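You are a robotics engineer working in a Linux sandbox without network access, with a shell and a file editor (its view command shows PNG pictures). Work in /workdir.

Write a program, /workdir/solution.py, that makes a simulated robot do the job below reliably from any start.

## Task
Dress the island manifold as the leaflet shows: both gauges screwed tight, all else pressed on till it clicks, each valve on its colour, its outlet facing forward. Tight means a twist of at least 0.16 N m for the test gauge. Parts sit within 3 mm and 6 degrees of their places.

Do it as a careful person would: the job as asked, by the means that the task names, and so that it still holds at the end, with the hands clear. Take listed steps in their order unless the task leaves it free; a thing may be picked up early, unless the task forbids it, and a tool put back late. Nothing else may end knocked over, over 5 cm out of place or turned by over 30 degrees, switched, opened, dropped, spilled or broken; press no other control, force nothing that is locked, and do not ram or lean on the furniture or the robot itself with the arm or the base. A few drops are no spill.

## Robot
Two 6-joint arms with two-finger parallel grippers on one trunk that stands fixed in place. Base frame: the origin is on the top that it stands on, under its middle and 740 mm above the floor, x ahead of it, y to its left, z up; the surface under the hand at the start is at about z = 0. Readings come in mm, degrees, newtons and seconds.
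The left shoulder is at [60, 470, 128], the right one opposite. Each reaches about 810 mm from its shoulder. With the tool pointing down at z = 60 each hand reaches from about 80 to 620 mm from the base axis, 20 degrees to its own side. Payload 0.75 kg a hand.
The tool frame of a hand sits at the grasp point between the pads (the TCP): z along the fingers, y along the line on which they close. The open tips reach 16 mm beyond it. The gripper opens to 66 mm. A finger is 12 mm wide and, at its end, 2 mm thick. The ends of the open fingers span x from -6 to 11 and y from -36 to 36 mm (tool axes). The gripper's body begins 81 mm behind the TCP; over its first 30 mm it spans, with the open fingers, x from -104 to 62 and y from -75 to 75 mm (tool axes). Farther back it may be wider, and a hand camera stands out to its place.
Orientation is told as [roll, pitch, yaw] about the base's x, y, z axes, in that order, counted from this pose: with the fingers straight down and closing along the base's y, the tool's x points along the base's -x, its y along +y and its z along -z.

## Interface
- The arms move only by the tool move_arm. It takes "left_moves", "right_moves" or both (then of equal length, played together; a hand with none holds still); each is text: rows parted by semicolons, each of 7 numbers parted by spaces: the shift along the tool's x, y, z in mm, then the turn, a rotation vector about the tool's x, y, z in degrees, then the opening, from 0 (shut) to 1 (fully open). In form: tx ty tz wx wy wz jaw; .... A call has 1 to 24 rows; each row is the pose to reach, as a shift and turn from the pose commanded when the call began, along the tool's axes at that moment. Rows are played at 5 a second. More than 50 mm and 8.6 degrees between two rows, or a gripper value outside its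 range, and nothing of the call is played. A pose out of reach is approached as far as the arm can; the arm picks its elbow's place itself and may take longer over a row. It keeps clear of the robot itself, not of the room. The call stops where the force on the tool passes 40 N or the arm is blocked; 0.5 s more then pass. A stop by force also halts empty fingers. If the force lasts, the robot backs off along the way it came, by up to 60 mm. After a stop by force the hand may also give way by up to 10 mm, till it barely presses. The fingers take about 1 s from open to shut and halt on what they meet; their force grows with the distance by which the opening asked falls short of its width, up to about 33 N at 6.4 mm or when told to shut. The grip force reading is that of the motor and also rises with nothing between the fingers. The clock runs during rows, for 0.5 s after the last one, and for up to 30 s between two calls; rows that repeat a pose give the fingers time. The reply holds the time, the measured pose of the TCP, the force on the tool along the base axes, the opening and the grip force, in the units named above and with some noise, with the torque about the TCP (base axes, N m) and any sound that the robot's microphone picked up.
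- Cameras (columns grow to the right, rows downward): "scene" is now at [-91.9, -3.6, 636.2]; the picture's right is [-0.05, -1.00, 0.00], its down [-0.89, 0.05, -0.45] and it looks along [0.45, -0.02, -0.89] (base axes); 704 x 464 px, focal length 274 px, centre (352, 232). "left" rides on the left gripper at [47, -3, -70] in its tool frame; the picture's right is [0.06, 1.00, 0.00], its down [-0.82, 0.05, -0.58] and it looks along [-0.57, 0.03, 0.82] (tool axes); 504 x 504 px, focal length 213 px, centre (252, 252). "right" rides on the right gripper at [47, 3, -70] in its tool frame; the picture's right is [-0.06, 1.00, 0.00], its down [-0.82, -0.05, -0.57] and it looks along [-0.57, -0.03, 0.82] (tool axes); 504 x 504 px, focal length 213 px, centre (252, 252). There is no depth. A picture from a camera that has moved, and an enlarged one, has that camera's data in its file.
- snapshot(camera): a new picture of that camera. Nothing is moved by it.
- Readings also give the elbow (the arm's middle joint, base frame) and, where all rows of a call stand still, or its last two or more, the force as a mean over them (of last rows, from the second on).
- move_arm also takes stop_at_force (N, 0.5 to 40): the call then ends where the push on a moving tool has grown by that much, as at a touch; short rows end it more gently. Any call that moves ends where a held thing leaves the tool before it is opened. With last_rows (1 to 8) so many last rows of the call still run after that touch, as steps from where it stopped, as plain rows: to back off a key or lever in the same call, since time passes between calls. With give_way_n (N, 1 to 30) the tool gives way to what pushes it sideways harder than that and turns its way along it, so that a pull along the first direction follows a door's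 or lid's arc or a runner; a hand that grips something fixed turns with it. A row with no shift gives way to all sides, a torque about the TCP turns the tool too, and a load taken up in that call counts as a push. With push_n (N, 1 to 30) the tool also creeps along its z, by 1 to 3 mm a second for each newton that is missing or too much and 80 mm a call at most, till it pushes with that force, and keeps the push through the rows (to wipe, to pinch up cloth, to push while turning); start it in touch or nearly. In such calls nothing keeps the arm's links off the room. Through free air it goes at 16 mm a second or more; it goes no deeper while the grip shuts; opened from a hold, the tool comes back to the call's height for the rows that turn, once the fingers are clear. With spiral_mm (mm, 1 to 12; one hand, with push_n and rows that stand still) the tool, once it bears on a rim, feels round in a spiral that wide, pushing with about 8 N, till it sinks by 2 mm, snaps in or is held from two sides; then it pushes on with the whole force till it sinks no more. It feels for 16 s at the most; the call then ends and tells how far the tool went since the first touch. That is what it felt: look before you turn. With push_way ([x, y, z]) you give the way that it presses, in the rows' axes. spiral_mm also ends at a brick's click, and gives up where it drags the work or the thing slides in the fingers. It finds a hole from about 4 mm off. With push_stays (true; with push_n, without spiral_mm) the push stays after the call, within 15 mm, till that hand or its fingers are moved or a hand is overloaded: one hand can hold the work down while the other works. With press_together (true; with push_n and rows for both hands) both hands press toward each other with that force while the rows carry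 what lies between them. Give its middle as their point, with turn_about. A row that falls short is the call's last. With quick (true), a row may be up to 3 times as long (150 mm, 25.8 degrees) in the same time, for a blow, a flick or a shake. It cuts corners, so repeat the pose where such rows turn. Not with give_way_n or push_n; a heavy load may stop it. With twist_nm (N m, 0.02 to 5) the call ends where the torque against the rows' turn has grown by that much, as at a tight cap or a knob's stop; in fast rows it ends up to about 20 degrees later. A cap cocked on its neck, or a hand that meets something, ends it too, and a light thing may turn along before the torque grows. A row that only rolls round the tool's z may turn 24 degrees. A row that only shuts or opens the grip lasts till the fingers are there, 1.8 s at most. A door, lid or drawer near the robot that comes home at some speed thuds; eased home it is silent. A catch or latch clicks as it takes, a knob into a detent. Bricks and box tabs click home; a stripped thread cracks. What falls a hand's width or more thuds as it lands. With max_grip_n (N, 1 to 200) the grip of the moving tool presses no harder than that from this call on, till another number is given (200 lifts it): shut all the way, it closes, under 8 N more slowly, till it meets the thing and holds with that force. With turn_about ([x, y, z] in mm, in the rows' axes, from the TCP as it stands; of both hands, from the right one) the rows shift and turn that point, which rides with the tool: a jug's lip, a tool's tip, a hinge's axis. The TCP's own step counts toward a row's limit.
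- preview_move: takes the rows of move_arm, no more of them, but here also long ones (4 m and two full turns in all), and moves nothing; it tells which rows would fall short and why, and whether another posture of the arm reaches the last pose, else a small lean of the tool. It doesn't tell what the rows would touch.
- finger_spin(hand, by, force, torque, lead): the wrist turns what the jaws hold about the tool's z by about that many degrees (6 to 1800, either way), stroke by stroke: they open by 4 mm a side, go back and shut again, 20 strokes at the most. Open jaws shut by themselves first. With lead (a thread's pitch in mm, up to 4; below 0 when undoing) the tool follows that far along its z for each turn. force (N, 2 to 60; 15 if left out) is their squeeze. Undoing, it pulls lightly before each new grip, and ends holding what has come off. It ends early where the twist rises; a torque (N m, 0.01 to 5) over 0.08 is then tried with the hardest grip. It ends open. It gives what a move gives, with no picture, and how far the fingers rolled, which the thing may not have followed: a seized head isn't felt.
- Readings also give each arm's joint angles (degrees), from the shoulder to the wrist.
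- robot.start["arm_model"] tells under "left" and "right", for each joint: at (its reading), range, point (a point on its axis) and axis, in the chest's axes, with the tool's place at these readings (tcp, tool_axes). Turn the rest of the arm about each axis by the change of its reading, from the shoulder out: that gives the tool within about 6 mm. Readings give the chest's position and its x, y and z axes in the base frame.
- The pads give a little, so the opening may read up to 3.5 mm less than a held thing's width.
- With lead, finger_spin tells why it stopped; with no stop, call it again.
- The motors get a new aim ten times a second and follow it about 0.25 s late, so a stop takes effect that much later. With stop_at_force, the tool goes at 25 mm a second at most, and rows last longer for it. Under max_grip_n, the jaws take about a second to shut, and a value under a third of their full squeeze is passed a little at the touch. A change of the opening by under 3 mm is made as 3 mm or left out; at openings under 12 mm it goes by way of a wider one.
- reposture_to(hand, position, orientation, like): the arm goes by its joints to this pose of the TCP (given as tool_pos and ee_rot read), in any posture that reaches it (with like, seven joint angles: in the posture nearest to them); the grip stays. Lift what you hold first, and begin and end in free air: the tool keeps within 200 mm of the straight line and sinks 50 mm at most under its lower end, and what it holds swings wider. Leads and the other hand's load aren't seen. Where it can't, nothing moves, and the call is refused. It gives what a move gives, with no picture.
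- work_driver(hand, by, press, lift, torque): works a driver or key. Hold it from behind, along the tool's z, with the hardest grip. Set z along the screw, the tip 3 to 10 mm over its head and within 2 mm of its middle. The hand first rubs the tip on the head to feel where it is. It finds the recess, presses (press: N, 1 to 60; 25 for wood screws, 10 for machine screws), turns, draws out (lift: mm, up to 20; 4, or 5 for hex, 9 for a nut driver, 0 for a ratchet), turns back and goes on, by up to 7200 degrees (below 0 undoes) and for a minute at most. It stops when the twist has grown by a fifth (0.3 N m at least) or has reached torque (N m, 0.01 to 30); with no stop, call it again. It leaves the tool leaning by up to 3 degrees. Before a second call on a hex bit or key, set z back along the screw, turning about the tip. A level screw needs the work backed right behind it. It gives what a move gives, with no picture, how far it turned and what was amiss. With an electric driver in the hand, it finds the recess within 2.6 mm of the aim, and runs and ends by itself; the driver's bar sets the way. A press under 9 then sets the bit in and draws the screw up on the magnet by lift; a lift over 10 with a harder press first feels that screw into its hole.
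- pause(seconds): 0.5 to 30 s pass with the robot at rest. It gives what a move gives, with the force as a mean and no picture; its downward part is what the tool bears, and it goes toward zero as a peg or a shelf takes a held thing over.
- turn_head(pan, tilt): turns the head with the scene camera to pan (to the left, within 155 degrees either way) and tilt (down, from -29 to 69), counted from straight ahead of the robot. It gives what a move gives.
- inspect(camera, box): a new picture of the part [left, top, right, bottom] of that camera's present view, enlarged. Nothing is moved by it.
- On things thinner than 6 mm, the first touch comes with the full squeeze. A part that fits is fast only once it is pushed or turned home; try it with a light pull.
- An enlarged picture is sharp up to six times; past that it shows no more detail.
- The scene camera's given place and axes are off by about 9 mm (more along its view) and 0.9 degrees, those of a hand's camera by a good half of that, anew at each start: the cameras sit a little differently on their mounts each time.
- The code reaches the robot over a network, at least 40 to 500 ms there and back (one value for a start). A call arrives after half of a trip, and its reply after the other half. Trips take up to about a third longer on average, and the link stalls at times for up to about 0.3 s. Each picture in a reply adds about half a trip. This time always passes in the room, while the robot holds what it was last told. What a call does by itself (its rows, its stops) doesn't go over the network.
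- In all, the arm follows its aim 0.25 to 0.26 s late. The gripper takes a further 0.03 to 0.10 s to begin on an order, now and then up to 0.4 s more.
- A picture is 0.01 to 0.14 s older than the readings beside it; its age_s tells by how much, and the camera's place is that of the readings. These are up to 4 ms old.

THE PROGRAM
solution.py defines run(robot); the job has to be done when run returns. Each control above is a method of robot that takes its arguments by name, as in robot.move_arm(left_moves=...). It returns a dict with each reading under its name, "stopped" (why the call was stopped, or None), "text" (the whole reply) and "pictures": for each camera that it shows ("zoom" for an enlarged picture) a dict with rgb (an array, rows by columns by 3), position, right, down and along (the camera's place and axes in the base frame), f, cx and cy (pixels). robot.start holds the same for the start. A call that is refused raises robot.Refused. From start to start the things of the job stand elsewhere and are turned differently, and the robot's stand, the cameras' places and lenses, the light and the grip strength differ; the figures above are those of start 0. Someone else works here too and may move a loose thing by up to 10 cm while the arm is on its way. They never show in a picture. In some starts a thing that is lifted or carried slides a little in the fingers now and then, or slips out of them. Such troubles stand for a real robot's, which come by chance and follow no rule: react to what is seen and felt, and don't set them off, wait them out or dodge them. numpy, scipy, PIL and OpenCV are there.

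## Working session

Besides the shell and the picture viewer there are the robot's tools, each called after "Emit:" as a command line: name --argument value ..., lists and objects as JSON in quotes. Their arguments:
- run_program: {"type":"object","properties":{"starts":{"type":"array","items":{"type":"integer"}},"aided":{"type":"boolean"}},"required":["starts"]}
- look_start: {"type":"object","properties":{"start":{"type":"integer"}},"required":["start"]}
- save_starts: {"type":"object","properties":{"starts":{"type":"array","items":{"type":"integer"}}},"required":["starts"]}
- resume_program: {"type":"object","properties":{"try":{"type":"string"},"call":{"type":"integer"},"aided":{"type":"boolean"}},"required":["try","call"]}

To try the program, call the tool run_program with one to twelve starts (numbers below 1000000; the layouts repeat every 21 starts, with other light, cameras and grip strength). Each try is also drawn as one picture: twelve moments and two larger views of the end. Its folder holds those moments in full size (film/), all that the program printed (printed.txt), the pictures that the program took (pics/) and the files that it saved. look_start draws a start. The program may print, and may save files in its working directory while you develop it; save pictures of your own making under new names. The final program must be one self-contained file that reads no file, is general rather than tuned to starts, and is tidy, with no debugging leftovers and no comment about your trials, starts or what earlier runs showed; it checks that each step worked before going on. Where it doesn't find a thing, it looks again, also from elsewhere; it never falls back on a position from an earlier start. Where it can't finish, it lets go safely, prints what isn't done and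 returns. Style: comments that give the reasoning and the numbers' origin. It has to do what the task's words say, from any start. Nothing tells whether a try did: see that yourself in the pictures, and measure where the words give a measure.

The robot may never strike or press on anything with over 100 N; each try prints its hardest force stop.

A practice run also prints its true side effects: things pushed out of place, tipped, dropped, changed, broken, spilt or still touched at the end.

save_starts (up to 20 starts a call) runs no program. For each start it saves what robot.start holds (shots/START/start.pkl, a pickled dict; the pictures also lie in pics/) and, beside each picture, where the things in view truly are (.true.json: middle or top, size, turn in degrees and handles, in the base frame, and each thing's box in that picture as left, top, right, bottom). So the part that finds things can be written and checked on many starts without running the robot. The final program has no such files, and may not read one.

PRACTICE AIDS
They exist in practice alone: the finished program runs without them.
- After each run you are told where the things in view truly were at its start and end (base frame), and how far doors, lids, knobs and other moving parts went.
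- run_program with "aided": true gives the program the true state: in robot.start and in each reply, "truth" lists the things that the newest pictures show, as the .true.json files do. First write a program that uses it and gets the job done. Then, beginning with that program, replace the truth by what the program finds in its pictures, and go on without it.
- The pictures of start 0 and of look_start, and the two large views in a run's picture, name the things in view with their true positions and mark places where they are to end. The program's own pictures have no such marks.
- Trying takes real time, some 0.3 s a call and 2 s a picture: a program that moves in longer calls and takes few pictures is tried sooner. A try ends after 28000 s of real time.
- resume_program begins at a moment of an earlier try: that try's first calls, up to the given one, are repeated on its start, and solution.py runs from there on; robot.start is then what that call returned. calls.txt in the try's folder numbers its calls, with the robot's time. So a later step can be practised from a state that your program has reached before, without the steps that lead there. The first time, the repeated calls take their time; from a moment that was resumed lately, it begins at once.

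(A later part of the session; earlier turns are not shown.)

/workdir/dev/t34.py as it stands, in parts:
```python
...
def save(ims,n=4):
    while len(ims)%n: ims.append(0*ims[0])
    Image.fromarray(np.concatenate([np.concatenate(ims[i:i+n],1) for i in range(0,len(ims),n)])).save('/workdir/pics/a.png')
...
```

```bash
cd /workdir; cat src/j_plan.py | sed -n 1,263p
```

```text
# --------------------------------------------------------------------------------------------------
# Planning: which hand takes a part, how, and by what way it gets to its seat. A part goes there
# directly, or from hand to hand, or it is first set down where it can be taken better.
# Choices are rated in one measure of cost; an easy pick or fit costs about 5, an impossible one inf.
# --------------------------------------------------------------------------------------------------

TAKE_PLAY, LEAVE_PLAY = 7, 4        # how far from a part each finger is opened to take it and to let it go
# In a tight place one finger goes down closer to the part, or even wedges it aside: that finger's play, and the cost of it.
TIGHT_PLAYS = ((3, 8), (-1.5, 30))
# Beside its own turret a hand stops short of a part's middle and takes it with the very tips: by how much, and the cost of it.
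SHORT_PICKS = ((3.5, 10), (7, 30), (10, 60))
LIFT = 45                           # how far a part is lifted straight up; that gets a pipe out of its block
EXTRA_STEP = 30                     # the cost of a handover, or of setting a part down and taking it again
STUCK = 300                         # costs above this stand for places from which no way to the seat is known yet

# hold: the tool's pose in the part's frame; width: the part's between the pads; gap: the opening on the way in.
Pick = collections.namedtuple("Pick", "cost arm hold width gap", defaults=(np.inf, None, None, None, None))


def cheapest(*choices):
    return min(choices, key=lambda choice: choice[0])


def stand_off(kind, holds):
    """How far back along its z the tool has to be for its tips to be well clear of the part."""
    x, _, z = np.moveaxis(carry(inv(holds), kind.balls[:, :3]), -1, 0)
    return 36 - np.min(np.where(np.abs(x) < 28, z, 0), -1)


def fitting_tilts(kind):
    """How far a part may lean in the hand that fits it, away from the hand's camera and toward it.

    A gauge is screwed by the wrist's roll. A cap that leans toward the camera hides its mouth and shows too few edges."""
    return {GAUGE: (0, 0), CAP: (45, 15)}.get(kind, (45, 45))


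class Grasps:
    """The ways to hold a kind of part: the fingers close across its axis, at any tilt and any spin round it."""

    def __init__(self, kind):
        self.spins = np.arange(0, 360, 7.5)
        rank, self.tilt, self.spin = grid(range(len(kind.holds)), range(-165, 181, 15), self.spins).T
        height = np.take(kind.holds, rank.astype(int))
        pad = shift(z=7) if kind is GAUGE else PAD                  # a gauge has to be on the axis that the wrist rolls about
        self.holds = shift(z=height) @ rot_z(self.spin) @ rot_y(180 + self.tilt) @ inv(pad)
        self.width = np.array([2 * kind.radius_between(h - 6, h + 6) for h in height])
        self.back, free = stand_off(kind, self.holds), np.ones(len(height), bool)
        for back, play in ((0, 2), (0, TAKE_PLAY), (12, LEAVE_PLAY), (24, LEAVE_PLAY)):
            balls = carry_balls(self.holds[free] @ shift(z=-back), gripper_balls(self.width[free] + 2 * play))
            free[free] = clearance(balls, kind.solids, 2.0) > 1.5
        self.cost = np.where(free, 2 * rank, np.inf)
        # Held anywhere but on its flats, a valve's hexagon turns to them under the push, and the outlet with it.
        self.on_hexagon = bool(kind.outlet) & (height > 40)
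        away, toward = fitting_tilts(kind)
        self.fits = (free & (rank < kind.fits) & (self.tilt >= -away) & (self.tilt <= toward)
                     & (self.spin % np.where(self.on_hexagon, 60, 15) == np.where(self.on_hexagon, 30, 0)))

    def beside(self, hold, width):
        """The cost of each fitting grasp while the other hand has the part."""
        cost, near = np.full(len(self.holds), np.inf), np.flatnonzero(self.fits)
        for back, gap in ((0, width), (0, width + 2 * TAKE_PLAY), (20, width)):
            balls = carry_balls(self.holds[near] @ shift(z=-back), gripper_balls(self.width[near] + 2 * TAKE_PLAY))
            room = clearance(balls, gripper_solids(hold, gap), 15.0)
            cost[near] = np.where(room > 5, np.maximum(60 / np.maximum(room, 5), np.nan_to_num(cost[near], posinf=0)), np.inf)
            near = near[room > 5]
        return cost

    @functools.cache
    def beside_grasp(self, index):
        return self.beside(self.holds[index], self.width[index])

    def distinct(self, cost, count):
        """The cheapest grasps, one for each height and tilt."""
        table = cost.reshape(-1, len(self.spins))
        rows = [row for row in np.argsort(table.min(1))[:count] if np.isfinite(table[row].min())]
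        return [row * len(self.spins) + table[row].argmin() for row in rows]


grasps_of = functools.cache(Grasps)


def tips_height(tools, gap):
    """The height of the lowest corner of the fingers' ends, as FINGER has them."""
    x, y, z, height = tools[:, 2].T
    return height + 3 * x + 16 * z - 4 * np.abs(x) - (gap / 2 + 2) * np.abs(y)


def rate(world, arm, tools, gap, back, solids, strict=True, wanted=True, ample=-1):
    """The cost of working at each tool pose. A part goes in and out straight up and down, the empty hand along its z by back.

    Plans are strict, so that a grip that comes out a little askew still serves. Less room than ample is a last resort."""
    cost, tilt = np.full(len(tools), np.inf), angle_between(tools[:, :3, 2], -Z)
    gap = np.minimum(np.broadcast_to(gap, len(tools)), FULL_GAP)
    index = np.flatnonzero(wanted & (tilt < (50 if strict else 62)) & (tips_height(tools, gap) > (1 if strict else -1)))
    behind = tools[index] @ shift(z=-np.broadcast_to(back, len(tools))[index])
    joints = arm.joints_at(np.array([tools[index], behind, shift(z=LIFT) @ tools[index]]))
    reach, room, least = joint_room(joints).min(0) + (-2 if strict else 3), np.full(len(index), np.inf), 1 if strict else -1
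    for way_point in joints[:2]:
        good = (reach > 0) & (room > least)
        room[good] = np.minimum(room[good], world.room(arm, way_point[good], solids[1:], gap[index[good]]))    # all but the bench
    good = (reach > 0) & (room > least)
    index, room, reach = index[good], room[good], reach[good]
    cost[index] = 60 / (room - least + 1) + 30 * np.maximum(ample - room, 0) + 60 / (reach + 4) + (tilt[index] / 15) ** 2
    return cost


def rate_at_seat(world, arm, tools, gap, back, solids, strict=False, wanted=True):
    """The same for work at a seat. The hand steers by its camera there, which should see a good quarter of the two tubes;
    and under a push it may slide on by some mm, where a finger must not come down on a neighbour."""
    tubes = carry(world.manifold, grid((FRONT, BACK), range(-175, 176, 25), [TUBE_Z]))
    seen = carry(inv(shift(z=30) @ tools @ arm.mount), tubes)
    in_sight = np.mean(np.abs(seen[..., :2]).max(-1) < 1.1 * seen[..., 2], -1)     # the picture reaches 50 degrees to each side
    return (world.shunned(arm, tools) + 500 * np.maximum(0.28 - in_sight, 0)
            + rate(world, arm, tools, gap, back, solids, strict, wanted & (in_sight > 0.1), 6.5))


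def fitting_cost(world, part, homes):
    """The cost of fitting the held part at each of these poses. To be pushed, its axis has to be well between the pads;
    to be screwed, on the wrist's."""
    hold = inv(part.grip)
    off_wrist = angle_between(part.grip[:3, 2], -Z) > 4 or norm(carry(part.grip, (0, 0, 36))[:2]) > 4
    if ((part.kind is GAUGE and off_wrist) or norm((hold @ PAD)[:2, 3]) > 6.5
            or bearing(-part.grip[2, 2], part.grip[0, 2]) > fitting_tilts(part.kind)[1] + 15):
        return np.full(len(homes), np.inf)
    return rate_at_seat(world, part.hand, homes @ hold, part.width + 2 * LEAVE_PLAY, stand_off(part.kind, hold), world.solids())


def seat_pose(world, seat):
    return world.manifold @ seat.pose


def off_board(world, place):
    """How far a place is from the manifold's board, seen from above."""
    return norm(np.maximum(np.abs(carry(inv(world.manifold), place)[:2]) - (89, 200), 0))


class Planner:
    """Plans for one part and its seat; the seats before that one count as filled."""

    def __init__(self, world, part, seat):
        self.world, self.part, self.seat, self.grasps = world, part, seat, grasps_of(part.kind)
        filled = [other.seat for other in world.parts]
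        self.to_come = [solid.moved(seat_pose(world, other)) for other in SEATS[:SEATS.index(seat)] if other not in filled
                        for solid in other.kind.solids]
        self.solids = world.solids(part)

    def fit_cost(self):
        """For each arm, the cost of fitting the part with each grasp."""
        grasps, costs = self.grasps, {}
        for arm in self.world.arms:
            cost = grasps.cost + rate_at_seat(self.world, arm, seat_pose(self.world, self.seat) @ grasps.holds,
                                              grasps.width + 2 * LEAVE_PLAY, grasps.back, self.solids + self.to_come,
                                              True, grasps.fits)
            if not self.part.kind.outlet:                           # a round part may go on at any spin
                cost = cost.reshape(-1, len(grasps.spins)).min(1).repeat(len(grasps.spins))
            costs[arm] = cost
        return costs

    def picks(self, arm, pose, solids):
        """For each grasp, the best way to come by it at that pose: a Pick of arrays."""
        grasps, best = self.grasps, None
        floor = BOARD_TOP * (off_board(self.world, (pose @ self.part.kind.middle)[:3, 3]) == 0)
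        wanted = np.isfinite(grasps.cost) & (grasps.spin % (15 if on_end(pose) else 7.5) == 0)
        ways = [(TAKE_PLAY, 0, 0, 0), *((*tight, side, 0) for tight in TIGHT_PLAYS for side in (-1, 1))]
        outward = (pose @ self.part.kind.middle - arm.shoulder)[:3, 3] * (1, 1, 0)
        ways += [(LEAVE_PLAY, extra, 0, short) for short, extra in SHORT_PICKS if norm(outward) < 160]
        for play, extra, side, short in ways:
            if best and best.cost.min() < extra + 8:
                continue
            x, _, z = short * (unit(outward) @ (pose @ grasps.holds)[:, :3, :3]).T
            holds, gap = grasps.holds @ shift(x, side * (TAKE_PLAY - play) / 2, z), grasps.width + TAKE_PLAY + play
            # A hand that leans stays back, so that its lower tip clears the bench; the part is then held nearer the tips.
            back = np.clip(1.1 * (floor + 2.2 - tips_height(pose @ holds, gap)), 0, 5.5)
            holds = holds @ shift(z=-back)
            cost = (grasps.cost + extra + 1.5 * back + self.world.shunned(arm, pose @ holds)
                    + rate(self.world, arm, pose @ holds, gap, grasps.back, solids, wanted=wanted))
            best = best or Pick(cost, [arm] * len(cost), holds, grasps.width, gap)
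            better = cost < best.cost
            best.cost[better], best.hold[better], best.gap[better] = cost[better], holds[better], gap[better]
        return best

    def best_pick(self, pose, solids):
        """The pick of the best way from pose to the seat without setting the part down, with the whole way's cost."""
        best = Pick()
        for arm in self.world.arms:
            picks, taker_cost = self.picks(arm, pose, solids), self.fit_cost[self.world.other(arm)]
            total = picks.cost + self.fit_cost[arm]
            for index in self.grasps.distinct(picks.cost, 12):
                if picks.cost[index] + EXTRA_STEP + taker_cost.min() < min(best.cost, total.min()):
                    handed = picks.cost[index] + EXTRA_STEP + np.min(taker_cost + self.grasps.beside_grasp(index))
                    total[index] = min(total[index], handed)
            best = cheapest(best, Pick(total.min(), *(field[total.argmin()] for field in picks[1:])))
        return best

    def prospect(self, pose):
        """The cost from a place on; where no way is known, a part is better off upright and between the arms."""
        guess = STUCK + angle_between(pose[:3, 2], Z) + abs(pose[1, 3]) / 4
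        return min(self.best_pick(pose, self.solids + self.to_come).cost, guess)

    def spots(self):
        """Free places on the bench, the roomy and near ones first."""
        places = grid(range(90, 500, 25), range(-400, 401, 25), [20])
        room = clearance(np.c_[places, 0 * places[:, 0]][:, None], self.solids[1:], 90.0)
        order = np.argsort(0.1 * norm(places - self.part.place, axis=1) - room)
        spots = []
        for place in places[order[room[order] > self.part.kind.radius + 22]]:
            if all(norm(place - other) > 45 for other in spots):
                spots.append(place)
        return spots

    def best_put(self, picks, strict=True):
        """Which of the picks, and which resting pose to set the part down in, lead on best: cost, pick and pose."""
        kind, best = self.part.kind, (np.inf, Pick(), None)
        rests = [rest for rest in kind.rests if not in_block(kind, rest) and rest[2, 2] > self.part.pose[2, 2] - 0.5]
        for count, spot in enumerate(self.spots() if picks else []):
            for rest in rests:
                spins = rot_z([0] if kind.outlet else range(0, 360, 10))
                poses = (turned_rests(kind, rest, spot, range(0, 360, 15))[:, None] @ spins).reshape(-1, 4, 4)
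                puts = [pick.cost + rate(self.world, pick.arm, poses @ pick.hold, pick.width + 2 * LEAVE_PLAY,
                                         stand_off(kind, pick.hold), self.solids, strict) for pick in picks]
                choice, turn = np.unravel_index(np.argmin(puts), np.shape(puts))
                cost = puts[choice][turn] + EXTRA_STEP + 0.5 * count
                if cost + 10 < best[0]:
                    best = cheapest(best, (cost + self.prospect(rested(kind, poses[turn])), picks[choice], poses[turn]))
            if best[0] < min(pick.cost for pick in picks) + 60 + 6 * count:      # the longer the search, the less choosy
                break
        return best

    def pick_to_move(self):
        choices = []
        for arm in self.world.arms:
            picks = self.picks(arm, self.part.pose, self.solids)
            choices += [Pick(*(field[index] for field in picks)) for index in self.grasps.distinct(picks.cost, 8)]
        cost, pick, _ = self.best_put(choices)
        return pick._replace(cost=cost)

    def pick(self):
        best = self.best_pick(self.part.pose, self.solids)
        return best if best.cost < 70 else cheapest(best, self.pick_to_move())

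    def ease(self, solids):
        return min(self.picks(arm, self.part.pose, solids).cost.min() for arm in self.world.arms)

    def walled_in(self):
        """Whether the parts that are fitted before it would make the part much harder to take."""
        lasting = self.world.solids(*self.world.loose)
        return off_board(self.world, self.part.place) < 120 and self.ease(lasting + self.to_come) > self.ease(lasting) + 15

    def blocker(self):
        """The loose part that is most in the way of taking this one, if any is."""
        near = [other for other in self.world.loose if other is not self.part and norm(other.place - self.part.place) < 130]
        if near and self.ease(self.world.solids(self.part, *near)) + 40 < self.ease(self.solids):
            return min(near, key=lambda other: (self.ease(self.world.solids(self.part, other)),
                                                norm(other.place - self.part.place)))
        return None

    def fit(self):
        """Cost and spin with which the holding hand can fit the part."""
        spins = rot_z([0] if self.part.kind.outlet else range(0, 360, 15))
        cost = fitting_cost(self.world, self.part, seat_pose(self.world, self.seat) @ spins)
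        return cost.min(), spins[cost.argmin()]
```

```bash
cd /workdir; python3 - <<'EOF'
from PIL import Image, ImageDraw
names=['726_left','732_left','734_right','738_left','740_right','743_right','745_right','749_left','751_right','778_left','780_right','784_right']
S=Image.new('RGB',(4*420,3*420))
for i,n in enumerate(names):
    im=Image.open(f'runs/038_start90/pics/{n}.png').convert('RGB').resize((420,420)); ImageDraw.Draw(im).text((4,4),n,fill=(255,255,0)); S.paste(im,((i%4)*420,(i//4)*420))
S.save('/tmp/s.png')
EOF
```

```text
(no output)
```

View /tmp/s.png

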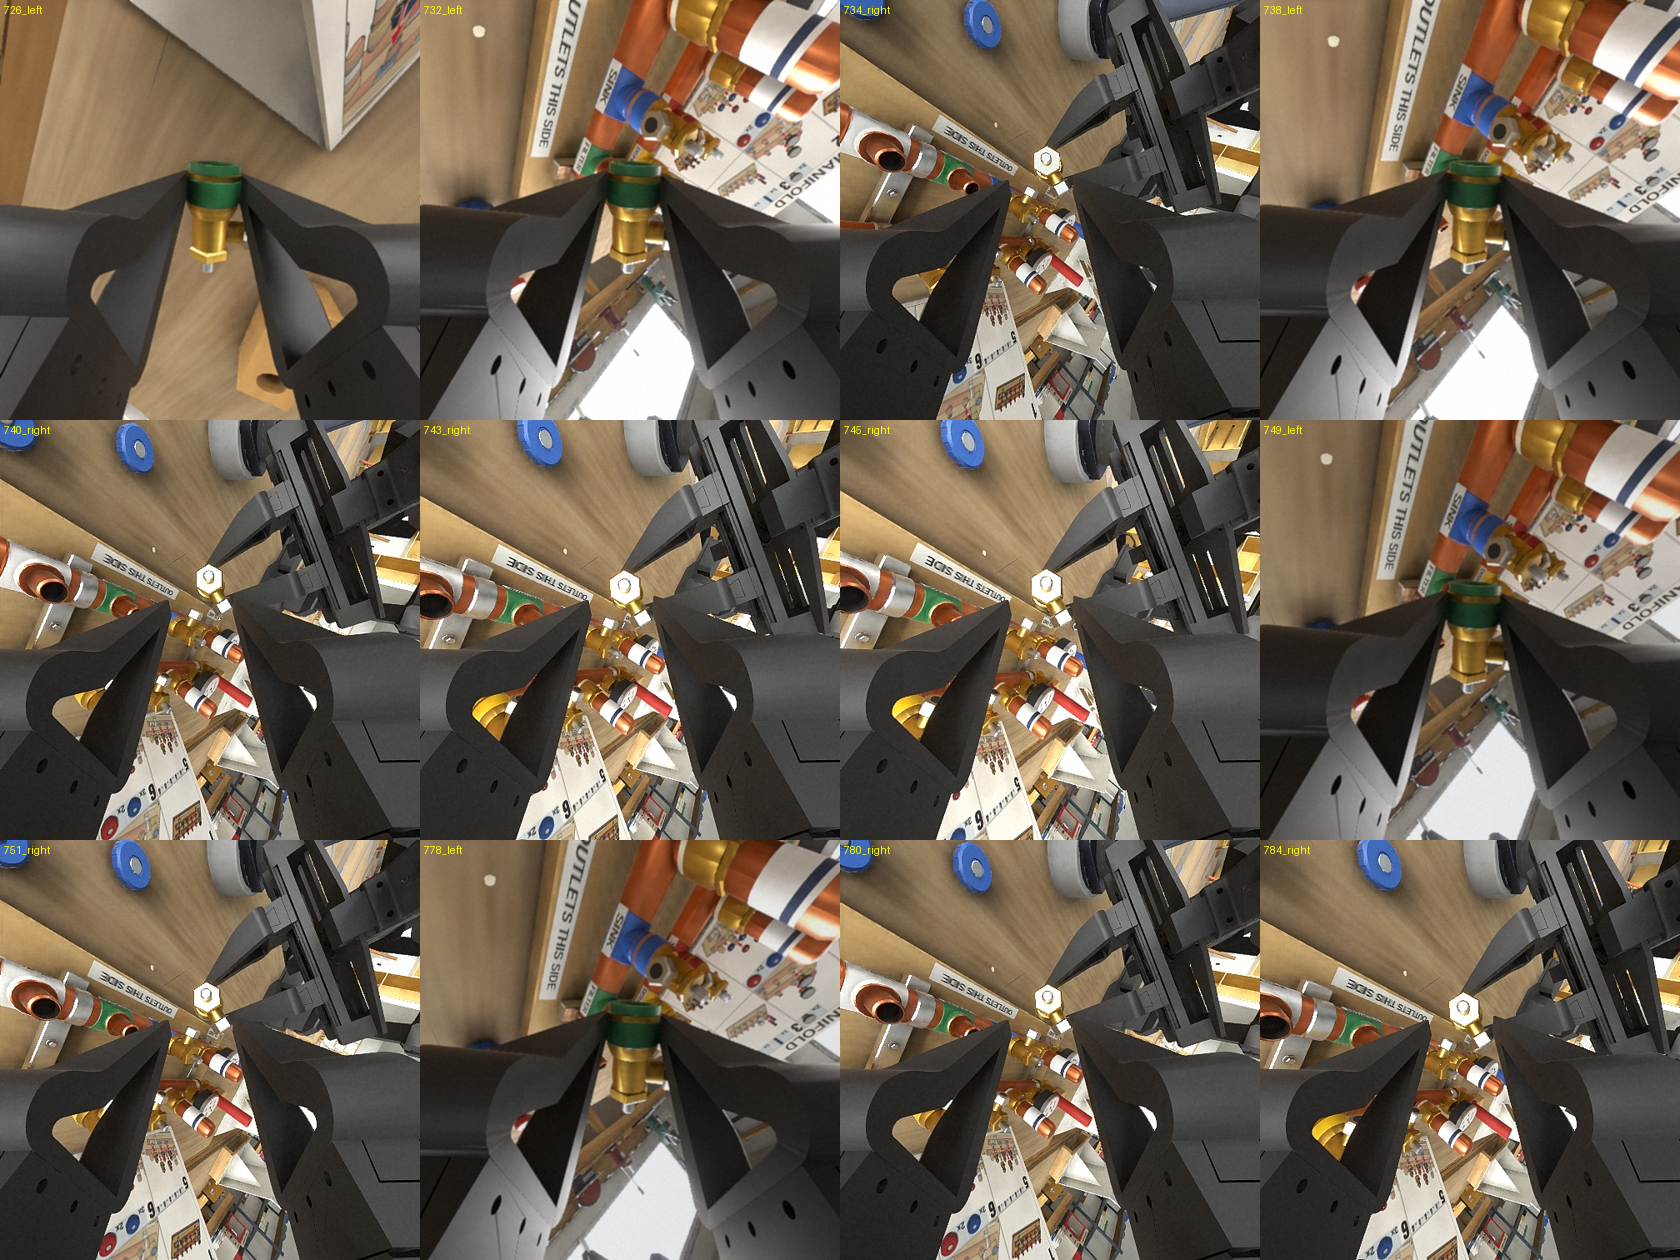

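```bash
cd /workdir; cat src/g_world.py; cat src/l_fit.py
```

```text
# --------------------------------------------------------------------------------------------------
# The world: what is known to be where, pictures of it, and ways through it.
# --------------------------------------------------------------------------------------------------

TRAVEL_ROOM = 16                                            # mm kept from everything on the way
CARRY_MM = 20                                               # a row's length with a part in hand: one that slips isn't flung
MM_PER_DEGREE = np.array([10, 10, 8, 3.5, 3.5, 2])          # the most that a joint's turn moves the hand
CHANCE = np.random.default_rng(0)


def shortest_way(nodes, free):
    """The nodes that lead from the first to the second, by an A* search that tests a stretch only when its turn comes."""
    length = norm((nodes[:, None] - nodes) * MM_PER_DEGREE, axis=2)
    ways, reached = [(0, 0, [0])], set()
    while ways:
        _, gone, way = heapq.heappop(ways)
        if way[-1] not in reached and free(*nodes[way[-2:]]):
            if way[-1] == 1:
                return way[1:]
            reached.add(way[-1])
            for node, more in enumerate(gone + length[way[-1]] + 40):       # the halt at a corner is worth 40 mm
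                heapq.heappush(ways, (more + length[node, 1], more, way + [node]))
    return None


def pointing_down(x, y, z, yaw=0.0):
    """A tool pose with the fingers straight down; at yaw 0 its camera looks along the base's x."""
    return shift(x, y, z) @ rot_z(yaw) @ rot_y(180)


class Part:
    """A loose or fitted part. While a hand holds it, grip is its pose in that hand's tool frame."""

    def __init__(self, kind, pose):
        self.kind, self.pose = kind, pose
        self.seat = self.hand = self.grip = self.width = None
        self.home = False                                   # on its seat and clicked or tight
        self.mended = 0                                     # how often it was worked on again there
        self.jolted = False                                 # it was home, but a hand may have pulled it loose since
        self.rescues = 5                                    # tries left to get it out of where it would be walled in

    @property
    def place(self):
        return (self.pose @ self.kind.middle)[:3, 3]


class World:
    def __init__(self, robot):
        self.robot = robot
        self.arms = [Arm(robot, name) for name in SHOULDERS]
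        self.manifold = self.leaflet = self.block = None
        self.parts, self.wood, self.scene_fix = [], {}, SAME
        self.lost = []                                      # places from which parts have gone that are not looked for yet
        self.phantoms = []                                  # kinds and places of sightings that a close look didn't bear out
        self.failed = []                                    # arms and tool poses with which work went wrong

    def other(self, arm):
        return self.arms[arm is self.arms[0]]

    def load(self, arm):
        return next((part for part in self.parts if part.hand is arm), None)

    @property
    def loose(self):
        return [part for part in self.parts if not part.hand and not part.seat]

    def on_seat(self, seat):
        return next((part for part in self.parts if part.seat is seat), None)

    def jolt(self, arm):
        """A hand that ran into something may have pulled loose what is near it. A valve is pressed through its wheel."""
        hand, fitted = carry_balls(arm.tool[None], gripper_balls(arm.gap)), [part for part in self.parts if part.seat]
        for part in fitted:
            if clearance(hand, [solid.moved(part.pose) for solid in part.kind.solids])[0] < 10:
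                next((wheel for wheel in fitted if wheel.seat.on is part.seat), part).jolted = True

    def lose(self, part):
        self.parts.remove(part)
        self.lost.append((part.hand.tool[:3, 3] if part.hand else part.place) * (1, 1, 0))

    def shunned(self, arm, tools):
        """A cost for the tool poses that are like one that failed, so that a new plan prefers another way."""
        misses = [to_step(inv(tool) @ tools).reshape(-1, 2, 3) for hand, tool in self.failed if hand is arm]
        return sum(40 * np.all(norm(miss, axis=2) < 25, 1) for miss in misses)

    def things(self, *without):
        """Shapes and poses of all that is known to stand on the bench."""
        fixed = zip((MANIFOLD, LEAFLET, BLOCK), (self.manifold, self.leaflet, self.block))
        loose = [(part.kind.shape, part.pose) for part in self.parts if not part.hand and part not in without]
        return [thing for thing in fixed if thing[1] is not None] + loose

    def solids(self, *without):
        fixed = zip((MANIFOLD_SOLIDS, LEAFLET_SOLIDS, [BLOCK_SOLID]), (self.manifold, self.leaflet, self.block))
        loose = [(part.kind.solids, part.pose) for part in self.parts if not part.hand and part not in without]
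        return STAND_SOLIDS + [solid.moved(pose) for solids, pose in [*fixed, *loose] if pose is not None for solid in solids]

    def arm_solids(self, arm):
        upper, fore, tool = arm_links(arm.shoulder, arm.joints)
        solids = [box_solid(link, *box) for link, boxes in zip((upper, fore), LINK_BOXES) for box in boxes]
        load = self.load(arm)
        held = [solid.moved(tool @ load.grip) for solid in load.kind.solids] if load else []
        return solids + gripper_solids(tool, arm.gap) + held

    # Pictures

    def screens(self, looking=None):
        things = [(STAND, SAME)]
        for arm in self.arms:
            if arm is not looking:
                links = arm_links(arm.shoulder, arm.joints)
                things += [*zip(LINK_SHAPES, links), *finger_things(links[2], arm.gap)]
        return things

    def view(self, camera, picture, pose, screens):
        if camera not in self.wood:
            # The bench top is each camera's grey card: it fills most of the first picture.
            plain = View(picture, pose, np.ones(3))
            pixels = plain.project(grid(range(120, 560, 10), range(-560, 570, 10), [0]))
            column, row = pixels[plain.holds(pixels)].astype(int).T
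            self.wood[camera] = np.median(picture["rgb"][row, column], 0)
        return View(picture, pose, self.wood[camera], screens)

    def look(self, arm, learn=False):
        """The view from a hand; its joints and tool are those at the moment of the picture."""
        picture = self.robot.snapshot(camera=arm.name)["pictures"][arm.name]
        if learn:
            arm.learn_camera(picture)
        read = arm.read_joints(picture)
        tool = arm.tool_at(read + arm.offsets)
        view = self.view(arm.name, picture, tool @ arm.mount, self.screens(arm) + finger_things(tool, arm.gap))
        view.arm, view.read, view.tool = arm, read, tool
        return view

    def look_scene(self, point=None, half=(0, 0)):
        """The view from the head, whole or enlarged to so many mm to each side of a point and above and below it."""
        if point is None:
            picture = self.robot.snapshot(camera="scene")["pictures"]["scene"]
        else:
            whole = self.overview
            reach = np.minimum(np.multiply(half, whole.per_mm(point)), whole.size / 2 - 1)
            middle = np.clip(whole.project(point), reach, whole.size - reach)
            box = np.r_[middle - reach, middle + reach].astype(int).tolist()
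            picture = self.robot.inspect(camera="scene", box=box)["pictures"]["zoom"]
        view = self.view("scene", picture, self.scene_fix @ camera_pose(picture), self.screens())
        if point is None:
            self.overview = view
        return view

    # Ways

    def room(self, arm, joints, solids, gap, extra=np.zeros((0, 4))):
        """The clearance of forearm and hand, with extra balls in the tool frame, at each set of joint angles."""
        _, fore, tool = arm_links(arm.shoulder, joints)
        hand = gripper_balls(np.broadcast_to(gap, len(joints)))
        balls = np.concatenate([carry_balls(fore, FOREARM_BALLS), carry_balls(tool, hand), carry_balls(tool, extra)], 1)
        room = clearance(balls, solids)
        # The robot goes by its readings, not by true poses, to keep a hand off its own turret.
        near = norm(tool[:, :2, 3] - arm.shoulder[:2, 3], axis=1) < 230
        room[near] = np.minimum(room[near], clearance(carry_balls(arm.tool_at(joints[near] - arm.offsets), hand[near]), KEEP_OUT))
        return room

    def way_room(self, arm):
        """A function that gives the arm's clearance from everything, with its load, at each set of joint angles."""
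        load, solids = self.load(arm), self.solids() + self.arm_solids(self.other(arm))
        gap, extra = (arm.gap, carry_balls(load.grip, load.kind.balls)) if load else (arm.jaw * FULL_GAP, np.zeros((0, 4)))
        return lambda joints: self.room(arm, joints, solids, gap, extra)

    def route(self, arm, goal):
        """The corners of the shortest free way to goal that is straight in joint angles between them; None if there is none."""
        room, ends = self.way_room(arm), np.array([arm.joints, goal])
        end_room, end_places = room(ends), arm.tool_at(ends)[:, :3, 3]

        def free(*stretch):
            joints = np.linspace(stretch[0], stretch[-1], int(norm((stretch[-1] - stretch[0]) * MM_PER_DEGREE) / 15) + 2)
            away = norm(arm.tool_at(joints)[:, None, :3, 3] - end_places, axis=2)
            # An end may be closer to things than the way should be; then the room has to grow from there.
            return np.all(room(joints) >= np.minimum(TRAVEL_ROOM, np.min(end_room - 2 + 0.15 * away, 1)))

        # Corners: the ends lifted, and points between them with the arm leant back, which lifts the hand and draws it in.
        lifted = arm.joints_at(shift(z=[[40], [90], [150]]) @ arm.tool_at(ends)).reshape(-1, 6)
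        leant = [ends[0] + share * (goal - ends[0]) + (0, -lean, fold * lean, 0, (1 - fold) * lean / 2, 0)
                 for share in (0, 0.5, 1) for lean in (8, 18, 32) for fold in (0, 0.9)]
        # Out of a nook, chance corners round the ends may find a way where those don't.
        strewn = (ends + CHANCE.normal(size=(80, 2, 6)) * np.linspace(15, 100, 80)[:, None, None] / MM_PER_DEGREE).reshape(-1, 6)
        for corners in (np.r_[lifted, leant, [self.parking(arm)]], np.r_[lifted, leant, [self.parking(arm)], strewn]):
            nodes = np.r_[ends, corners[(joint_room(corners) > -5) & (room(corners) > min(TRAVEL_ROOM, end_room.min()))]]
            if way := shortest_way(nodes, free):
                return nodes[way]
        return None

    def travel(self, arm, goal):
        """Take the arm to these joint angles. Only one works at a time: the other is parked, unless it holds something."""
        check_reach(goal)
        other = self.other(arm)
        if not self.load(other) and not self.parked(arm, goal):
            with contextlib.suppress(Trouble):              # this arm may be in the way of that
                self.park(other)
        corners = self.route(arm, goal)
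        if corners is None:
            raise Trouble(f"the {arm.name} arm finds no free way")
        arm.trim = np.zeros(6)
        arm.sync()
        for corner in corners:                              # a call each: the arm trails its rows and would cut the corners
            arm.insist(arm.follow(corner, CARRY_MM if self.load(arm) else ROW_MM))

    def back_off(self, arm):
        """If the hand is close to things, draw it up or back along its fingers, whichever is the freer way out."""
        room = self.way_room(arm)
        now = room(arm.joints[None])[0]
        paths = [arm.line(goal) for goal in (shift(z=30) @ arm.tool, arm.tool @ shift(z=-30))[:1 if self.load(arm) else 2]]
        paths = [path for path in paths if joint_room(path).min() > -5 and room(path).min() > now - 2]
        if now < TRAVEL_ROOM and paths:
            arm.insist(arm.follow(max(paths, key=lambda path: room(path).sum()), 15))

    def parking(self, arm):
        """Beside the bench's working area and above all on it, out of the head's sight of it."""
        return arm.joints_at(pointing_down(270, 500 * arm.side, 280))

    def parked(self, arm, joints=None):
        return np.abs((arm.joints if joints is None else joints) - self.parking(arm)).max() < 8

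    def park(self, arm):
        if not self.parked(arm):
            self.travel(arm, self.parking(arm))
# --------------------------------------------------------------------------------------------------
# Fitting a part: lining it up, entering it, and pressing or screwing it home.
# --------------------------------------------------------------------------------------------------

HOVER = 5                       # mm over the rim at which a part is lined up
ENTRY = 5                       # mm; so far in, a part is guided by its seat but doesn't drag yet
SEAL = 12                       # mm; no seal drags so far above home, so what sticks there is caught on the rim
HELD_PUSH = 33                  # N; at about 30 a part begins to slide between the pads
PITCH, THREAD = 2, 6            # a gauge's thread takes hold 6 mm above home
TIGHT = 0.3                     # N m: the job asks for 0.16, and the wrist's friction may hide 0.1
SCREW_GRIP = 18                 # N; the pads then slip at about 0.5 N m, which spares the thread
STROKE = 150                    # the wrist rolls this far to either side of its middle
ASKEW = 3.5                     # degrees by which a valve may be turned: the job's 6, less what a picture may err by


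def sight_from_head(world, seat):
    """The head's enlarged view of a seat, and the manifold's pose in it; that is None if too little of it shows."""
    head = world.look_scene(carry(seat_pose(world, seat), 10 * Z), (150, 100))
    fit = fit_manifold(world, head, world.manifold, (3, 1.5, 1), (3, 3, 3, 0.15, 0.15, 0.15))
    trace("head", share=fit.share, count=fit.count, pose=fit.pose)
    return head, fit.pose if fit.share > 0.35 and fit.count > 60 else None


def sight_seat(world, arm, seat, manifold):
    """Views of a seat from the hand and from the head, and the manifold's pose in this arm's own reckoning.

    A mouth finds its stub from 1.5 mm off at most. The arm isn't that true, but the pictures are, from part to manifold."""
    hand = world.look(arm)
    near = fit_manifold(world, hand, manifold, (4, 2, 1.2, 1), (4, 4, 4, 0.7, 0.7, 0.7))
    head, far = sight_from_head(world, seat)
    trace("sight", near=(near.share, near.count), pose=near.pose, far_pose=far)
    if near.share < 0.35 or near.count < 60:
        raise Trouble("the manifold is not where it was")
    if far is None:
        return [hand], near.pose
    head.pose = near.pose @ inv(far) @ head.pose
    return [hand, head], near.pose


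def sight_held(world, part, seat, place, manifold):
    """The manifold's pose, and the step from a place on it to the held part."""
    views, manifold = sight_seat(world, part.hand, seat, manifold)
    if not measure_grip(world, part, views):
        raise Trouble(f"the {part.kind.name} can't be made out in the fingers")
    return manifold, to_step(inv(manifold @ place) @ views[0].tool @ part.grip)


def line_up(world, part, seat, place, manifold):
    """Hold the part over its home at place on the manifold. Returns the manifold's pose and the tool's settled goal."""
    arm, over, goal = part.hand, shift(z=seat.depth + HOVER) @ place, None
    for _ in range(4):
        manifold, miss = sight_held(world, part, seat, over, manifold)
        trace("hover", miss=miss)
        if np.isinf(fitting_cost(world, part, world.manifold[None] @ place)[0]):
            raise Trouble(f"the {part.kind.name} has slid in the fingers")
        settled = goal is not None
        if not settled or norm(miss[:2]) > 0.5 or abs(miss[2]) > 2.5 or norm(miss[3:]) > 1.5:
            goal = manifold @ over @ inv(part.grip)
            arm.settle(goal, -Z, 0.45, part.grip)
        if settled and norm(miss[:3]) < 2.5:                # so short a step is as sure by the readings as by new pictures
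            break
    return manifold, goal


def enter(world, part, seat, place, manifold):
    """Lower the held part onto its seat, ENTRY deep. Returns the manifold's pose as the arm has it, and whether it went on."""
    arm = part.hand
    manifold, goal = line_up(world, part, seat, place, manifold)
    for push in (0, 4):                                     # the arm may trail by 3 mm; a light push makes up for that
        arm.insist(arm.advance(shift(z=-HOVER - ENTRY - 1) @ goal, 3, push))
        if (arm.tool - goal)[2, 3] < 1 - HOVER - ENTRY:
            break
    manifold, miss = sight_held(world, part, seat, shift(z=seat.depth) @ seat.pose, manifold)
    trace("entered", miss=miss, force=arm.force, push=push)
    return manifold, miss[2] < -ENTRY / 2 and norm(miss[:2]) < 2.7          # below the rim and not beside it


def ease_off(arm, tool):
    """Stop pushing or twisting at this pose, but go on bearing down a little: a pull of 5 N may undo a click."""
    arm.follow(arm.joints_at(shift(z=-2) @ tool), 10, 0 * arm.way)


def press(arm, tool, slack, most, jam=np.inf, clicks=1):
    """Push toward the tool pose, harder and harder, till so many clicks come, the force reads most, or the tool is slack past it.

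    The joints may be softer than STIFFNESS says, so the push that is asked may have to be far above the reading.
    False if a push that overcomes the joints' friction leaves the tool more than jam short of the pose."""
    due, aside = arm.clicks + clicks, np.zeros(2)
    for push in range(6, 75, 4):
        miss, last = (arm.tool - tool)[:3, 3], arm.clicks >= due            # a click may come 1 mm before the stop: one push more
        if miss[2] < -slack:
            break
        if push > 18 and miss[2] > jam and not last:
            return False
        aside -= 0.6 * (miss[:2] - np.clip(miss[:2], -1, 1))
        went = arm.advance(shift(*np.clip(aside, -6, 6), max(miss[2] - 4, 0)) @ tool, 3, push)
        trace("press", push=push, miss=(arm.tool - tool)[:3, 3], force=arm.force, clicks=arm.clicks - due + clicks, stopped=arm.stopped)
        if last or not went or arm.force[2] > most:
            break
    ease_off(arm, shift(z=(arm.tool - tool)[2, 3]) @ tool)
    return True


def screw(part, height):
    """Screw the held gauge down from so high above home, stroke by stroke. It is tight once a new grip meets the twist again."""
    arm, due, turned, tight_at = part.hand, 360 * height / PITCH, 0, -np.inf
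    while turned < due + 900:
        arm.set_jaw(0, max_grip_n=SCREW_GRIP if turned < due + 300 else 200)
        if not still_held(part):
            return False
        twisted = False
        while not twisted and (left := STROKE - arm.joints[5]) > 10:
            # A stop takes effect late, so the last half turn goes slowly.
            fast = due - 150 - turned
            angle, step = (min(left, fast), 24) if fast > 10 and np.isinf(tight_at) else (min(left, 140), 6)
            rolled, twisted = arm.roll(angle, step, PITCH * angle / 360 * (turned < due + 50), twist_nm=TIGHT)
            turned += max(rolled, 5)
            trace("stroke", turned=turned, force=arm.force, tool=arm.tool, twisted=twisted, gap=arm.gap)
        if twisted and turned - tight_at < 45:
            return True
        tight_at = turned if twisted else tight_at
        arm.set_jaw(part.width + 2 * LEAVE_PLAY + 2)
        arm.roll(min((STROKE - 100 if twisted else -STROKE) - arm.joints[5], -10), 24)
    return False


def straighten(part, angle):
    """Turn the held valve on its stub, bearing down on it. The wrist gives, so it is turned on till its readings say so."""
    arm, valve = part.hand, part.hand.tool @ part.grip
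    lead = left = angle
    for _ in range(5):
        arm.insist(arm.follow(arm.joints_at(shift(z=-4) @ valve @ rot_z(lead) @ inv(part.grip)), 3))
        left = angle - to_step(inv(valve) @ arm.tool @ part.grip)[5]
        trace("straighten", lead=lead, left=left, gap=arm.gap, torque=np.array(LOG[-1][arm.name + "_wrist_torque"]) * 10)
        if abs(left) < 0.8:
            break
        lead += np.clip(left, -3, 3)
    ease_off(arm, arm.tool)


def sight_seated(world, part, seat, views, manifold):
    """Measure how a part sits on a seat, and note that as its pose. False if it isn't there."""
    home, lift = manifold @ seat.pose, manifold @ inv(world.manifold)
    others = placed(world.things(part), lift)
    heights, yaws = grid(np.arange(0, seat.depth, 3), range(0, 360, 10) if part.kind.outlet else [0]).T
    poses, votes = home @ shift(z=heights) @ rot_z(yaws), -0.002 * heights
    for view in views:
        view.uncover()
        view.cover(others + view.screens, -5)
        votes = votes + [evidence(view, *skin_in_view(part.kind.shape, pose, view)[:2])[0].mean() for pose in poses]
    starts = [poses[votes.argmax()]] + [lift @ part.pose] * (part.seat is seat)
    fit = max((fit_kind(part.kind, start, views, others, home, (1, 1, 4, 2, 2, 8), (4, 2, 1.2, 1)) for start in starts),
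              key=lambda found: found.count)
    miss = to_step(inv(home) @ fit.pose)
    trace("seated", kind=part.kind.name, share=fit.share, count=fit.count, miss=miss, votes=votes.max())
    if votes.max() < 0.1 or fit.share < 0.35 or fit.count < 30 or norm(miss[:2]) > 4:
        return False
    part.seat, part.pose = seat, seat_pose(world, seat) @ shift(z=max(miss[2], 0)) @ rot_z(miss[5] * bool(part.kind.outlet))
    return True


def check_seated(world, part, arm, manifold):
    """See that the part is on its seat, and how. Returns the manifold's pose in the arm's reckoning."""
    views, manifold = sight_seat(world, arm, part.seat, manifold)
    if not sight_seated(world, part, part.seat, views, manifold):
        world.lose(part)
        raise Trouble(f"the {part.kind.name} didn't stay on its seat")
    part.home = part.home and seated_miss(world, part)[2] < 2.5
    return manifold


def seated_miss(world, part):
    return to_step(inv(seat_pose(world, part.seat)) @ part.pose)


def drive_home(world, part, seat, tool, clicks):
    """Screw or press the entered part till the tool is at that pose, and let it go. False if it jams on the rim instead."""
    arm, jams = part.hand, False
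    try:
        if part.kind is GAUGE:
            arm.advance(shift(z=THREAD - 1.5) @ tool, 3)
            part.home = screw(part, THREAD)
        else:
            jams = arm.clicks == clicks and not press(arm, tool, 4, HELD_PUSH, SEAL)
            part.home = arm.clicks > clicks
    finally:                                                # come what may, a part on its seat must not be pulled at
        if not jams:
            part.seat = seat
            let_go(part, seat_pose(world, seat))
    return not jams


def fit_part(world, part, seat, spin):
    """False if the part doesn't go on as it is held."""
    arm, clicks, manifold, home = part.hand, part.hand.clicks, world.manifold, seat.pose @ spin
    world.failed.append((arm, manifold @ home @ inv(part.grip)))                # till it has worked
    world.travel(arm, arm.joints_at(shift(z=seat.depth + 24) @ manifold @ home @ inv(part.grip)))
    # Should the pictures mislead, the later tries feel round the seat.
    for aside in ((0, 0), (0, 0), (1.2, 0), (-1.2, 0), (0, 1.2), (0, -1.2)):
        manifold, entered = enter(world, part, seat, shift(*aside) @ home, manifold)
        if entered and drive_home(world, part, seat, manifold @ home @ inv(part.grip), clicks):
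            world.failed.pop()
            check_seated(world, part, arm, manifold)
            return True
        arm.slide(shift(z=12) @ arm.tool, 5)
    return False


def come_to_seated(world, part, holds, gap, back):
    """Bring the better hand to the best of the holds on a seated part, but back from it. Returns hand, hold and manifold."""
    costs = [rate_at_seat(world, arm, part.pose @ holds, gap, back, world.solids(part)) for arm in world.arms]
    choice, index = np.unravel_index(np.argmin(costs), np.shape(costs))
    if np.isinf(costs[choice][index]):
        raise Trouble(f"no hand gets at the {part.kind.name} on its seat")
    arm = world.arms[choice]
    arm.jaw = min(gap / FULL_GAP, 1)
    world.failed.append((arm, part.pose @ holds[index]))    # if it has to come again, then another way
    world.travel(arm, arm.joints_at(part.pose @ holds[index] @ shift(z=-np.broadcast_to(back, len(holds))[index])))
    return arm, holds[index], check_seated(world, part, arm, world.manifold)


def press_on_top(world, part):
    """Press a part home with the fingertips: on a pipe's wall, beside a valve's spindle, or shut on anything else."""
    kind = part.kind
    height, gap = (51.8, 9) if kind.outlet else (kind.length, 17 * (kind in (RED_PIPE, BLUE_PIPE)))
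    tilt, spin = grid(span(30, 10), range(0, 360, 15)).T
    holds = shift(z=height) @ rot_z(spin) @ rot_y(180 + tilt) @ shift(-3, 0, -16)
    arm, hold, manifold = come_to_seated(world, part, holds, gap, 45)
    tool = manifold @ inv(world.manifold) @ part.pose @ hold
    arm.settle(shift(z=kind.length - height + 8) @ tool, -Z, 0.7)
    clicks = arm.clicks
    arm.advance(tool, 4)
    press(arm, shift(z=-seated_miss(world, part)[2]) @ tool, 6, np.inf, clicks=2 if part.jolted and part.seat.on else 1)
    part.home, part.jolted = part.home or arm.clicks > clicks, False
    arm.slide(shift(z=40) @ arm.tool)
    check_seated(world, part, arm, manifold)


def turn_seated(world, part):
    """Grip a seated part anew: a gauge to screw it on, a valve to turn its outlet forward."""
    grasps = grasps_of(part.kind)
    index = np.flatnonzero(grasps.fits & (grasps.on_hexagon | (part.kind is GAUGE)))
    width = grasps.width[index[0]]
    gap = width + 2 * LEAVE_PLAY + 2
    arm, hold, manifold = come_to_seated(world, part, grasps.holds[index], gap, grasps.back[index])
    pose = manifold @ inv(world.manifold) @ part.pose
    arm.settle(pose @ hold @ shift(z=14 - stand_off(part.kind, hold)), (pose @ hold)[:3, 2], 0.7)
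    arm.insist(arm.advance(pose @ hold, 6))
    if not shut_on(part, Pick(0, arm, hold, width, gap), pose):
        raise Trouble(f"the fingers missed the {part.kind.name}")
    miss = seated_miss(world, part)
    try:
        if part.kind is GAUGE:
            part.home, part.jolted = screw(part, miss[2]), False
        else:
            straighten(part, -miss[5])
    finally:
        let_go(part, seat_pose(world, part.seat))
    check_seated(world, part, arm, manifold)
```

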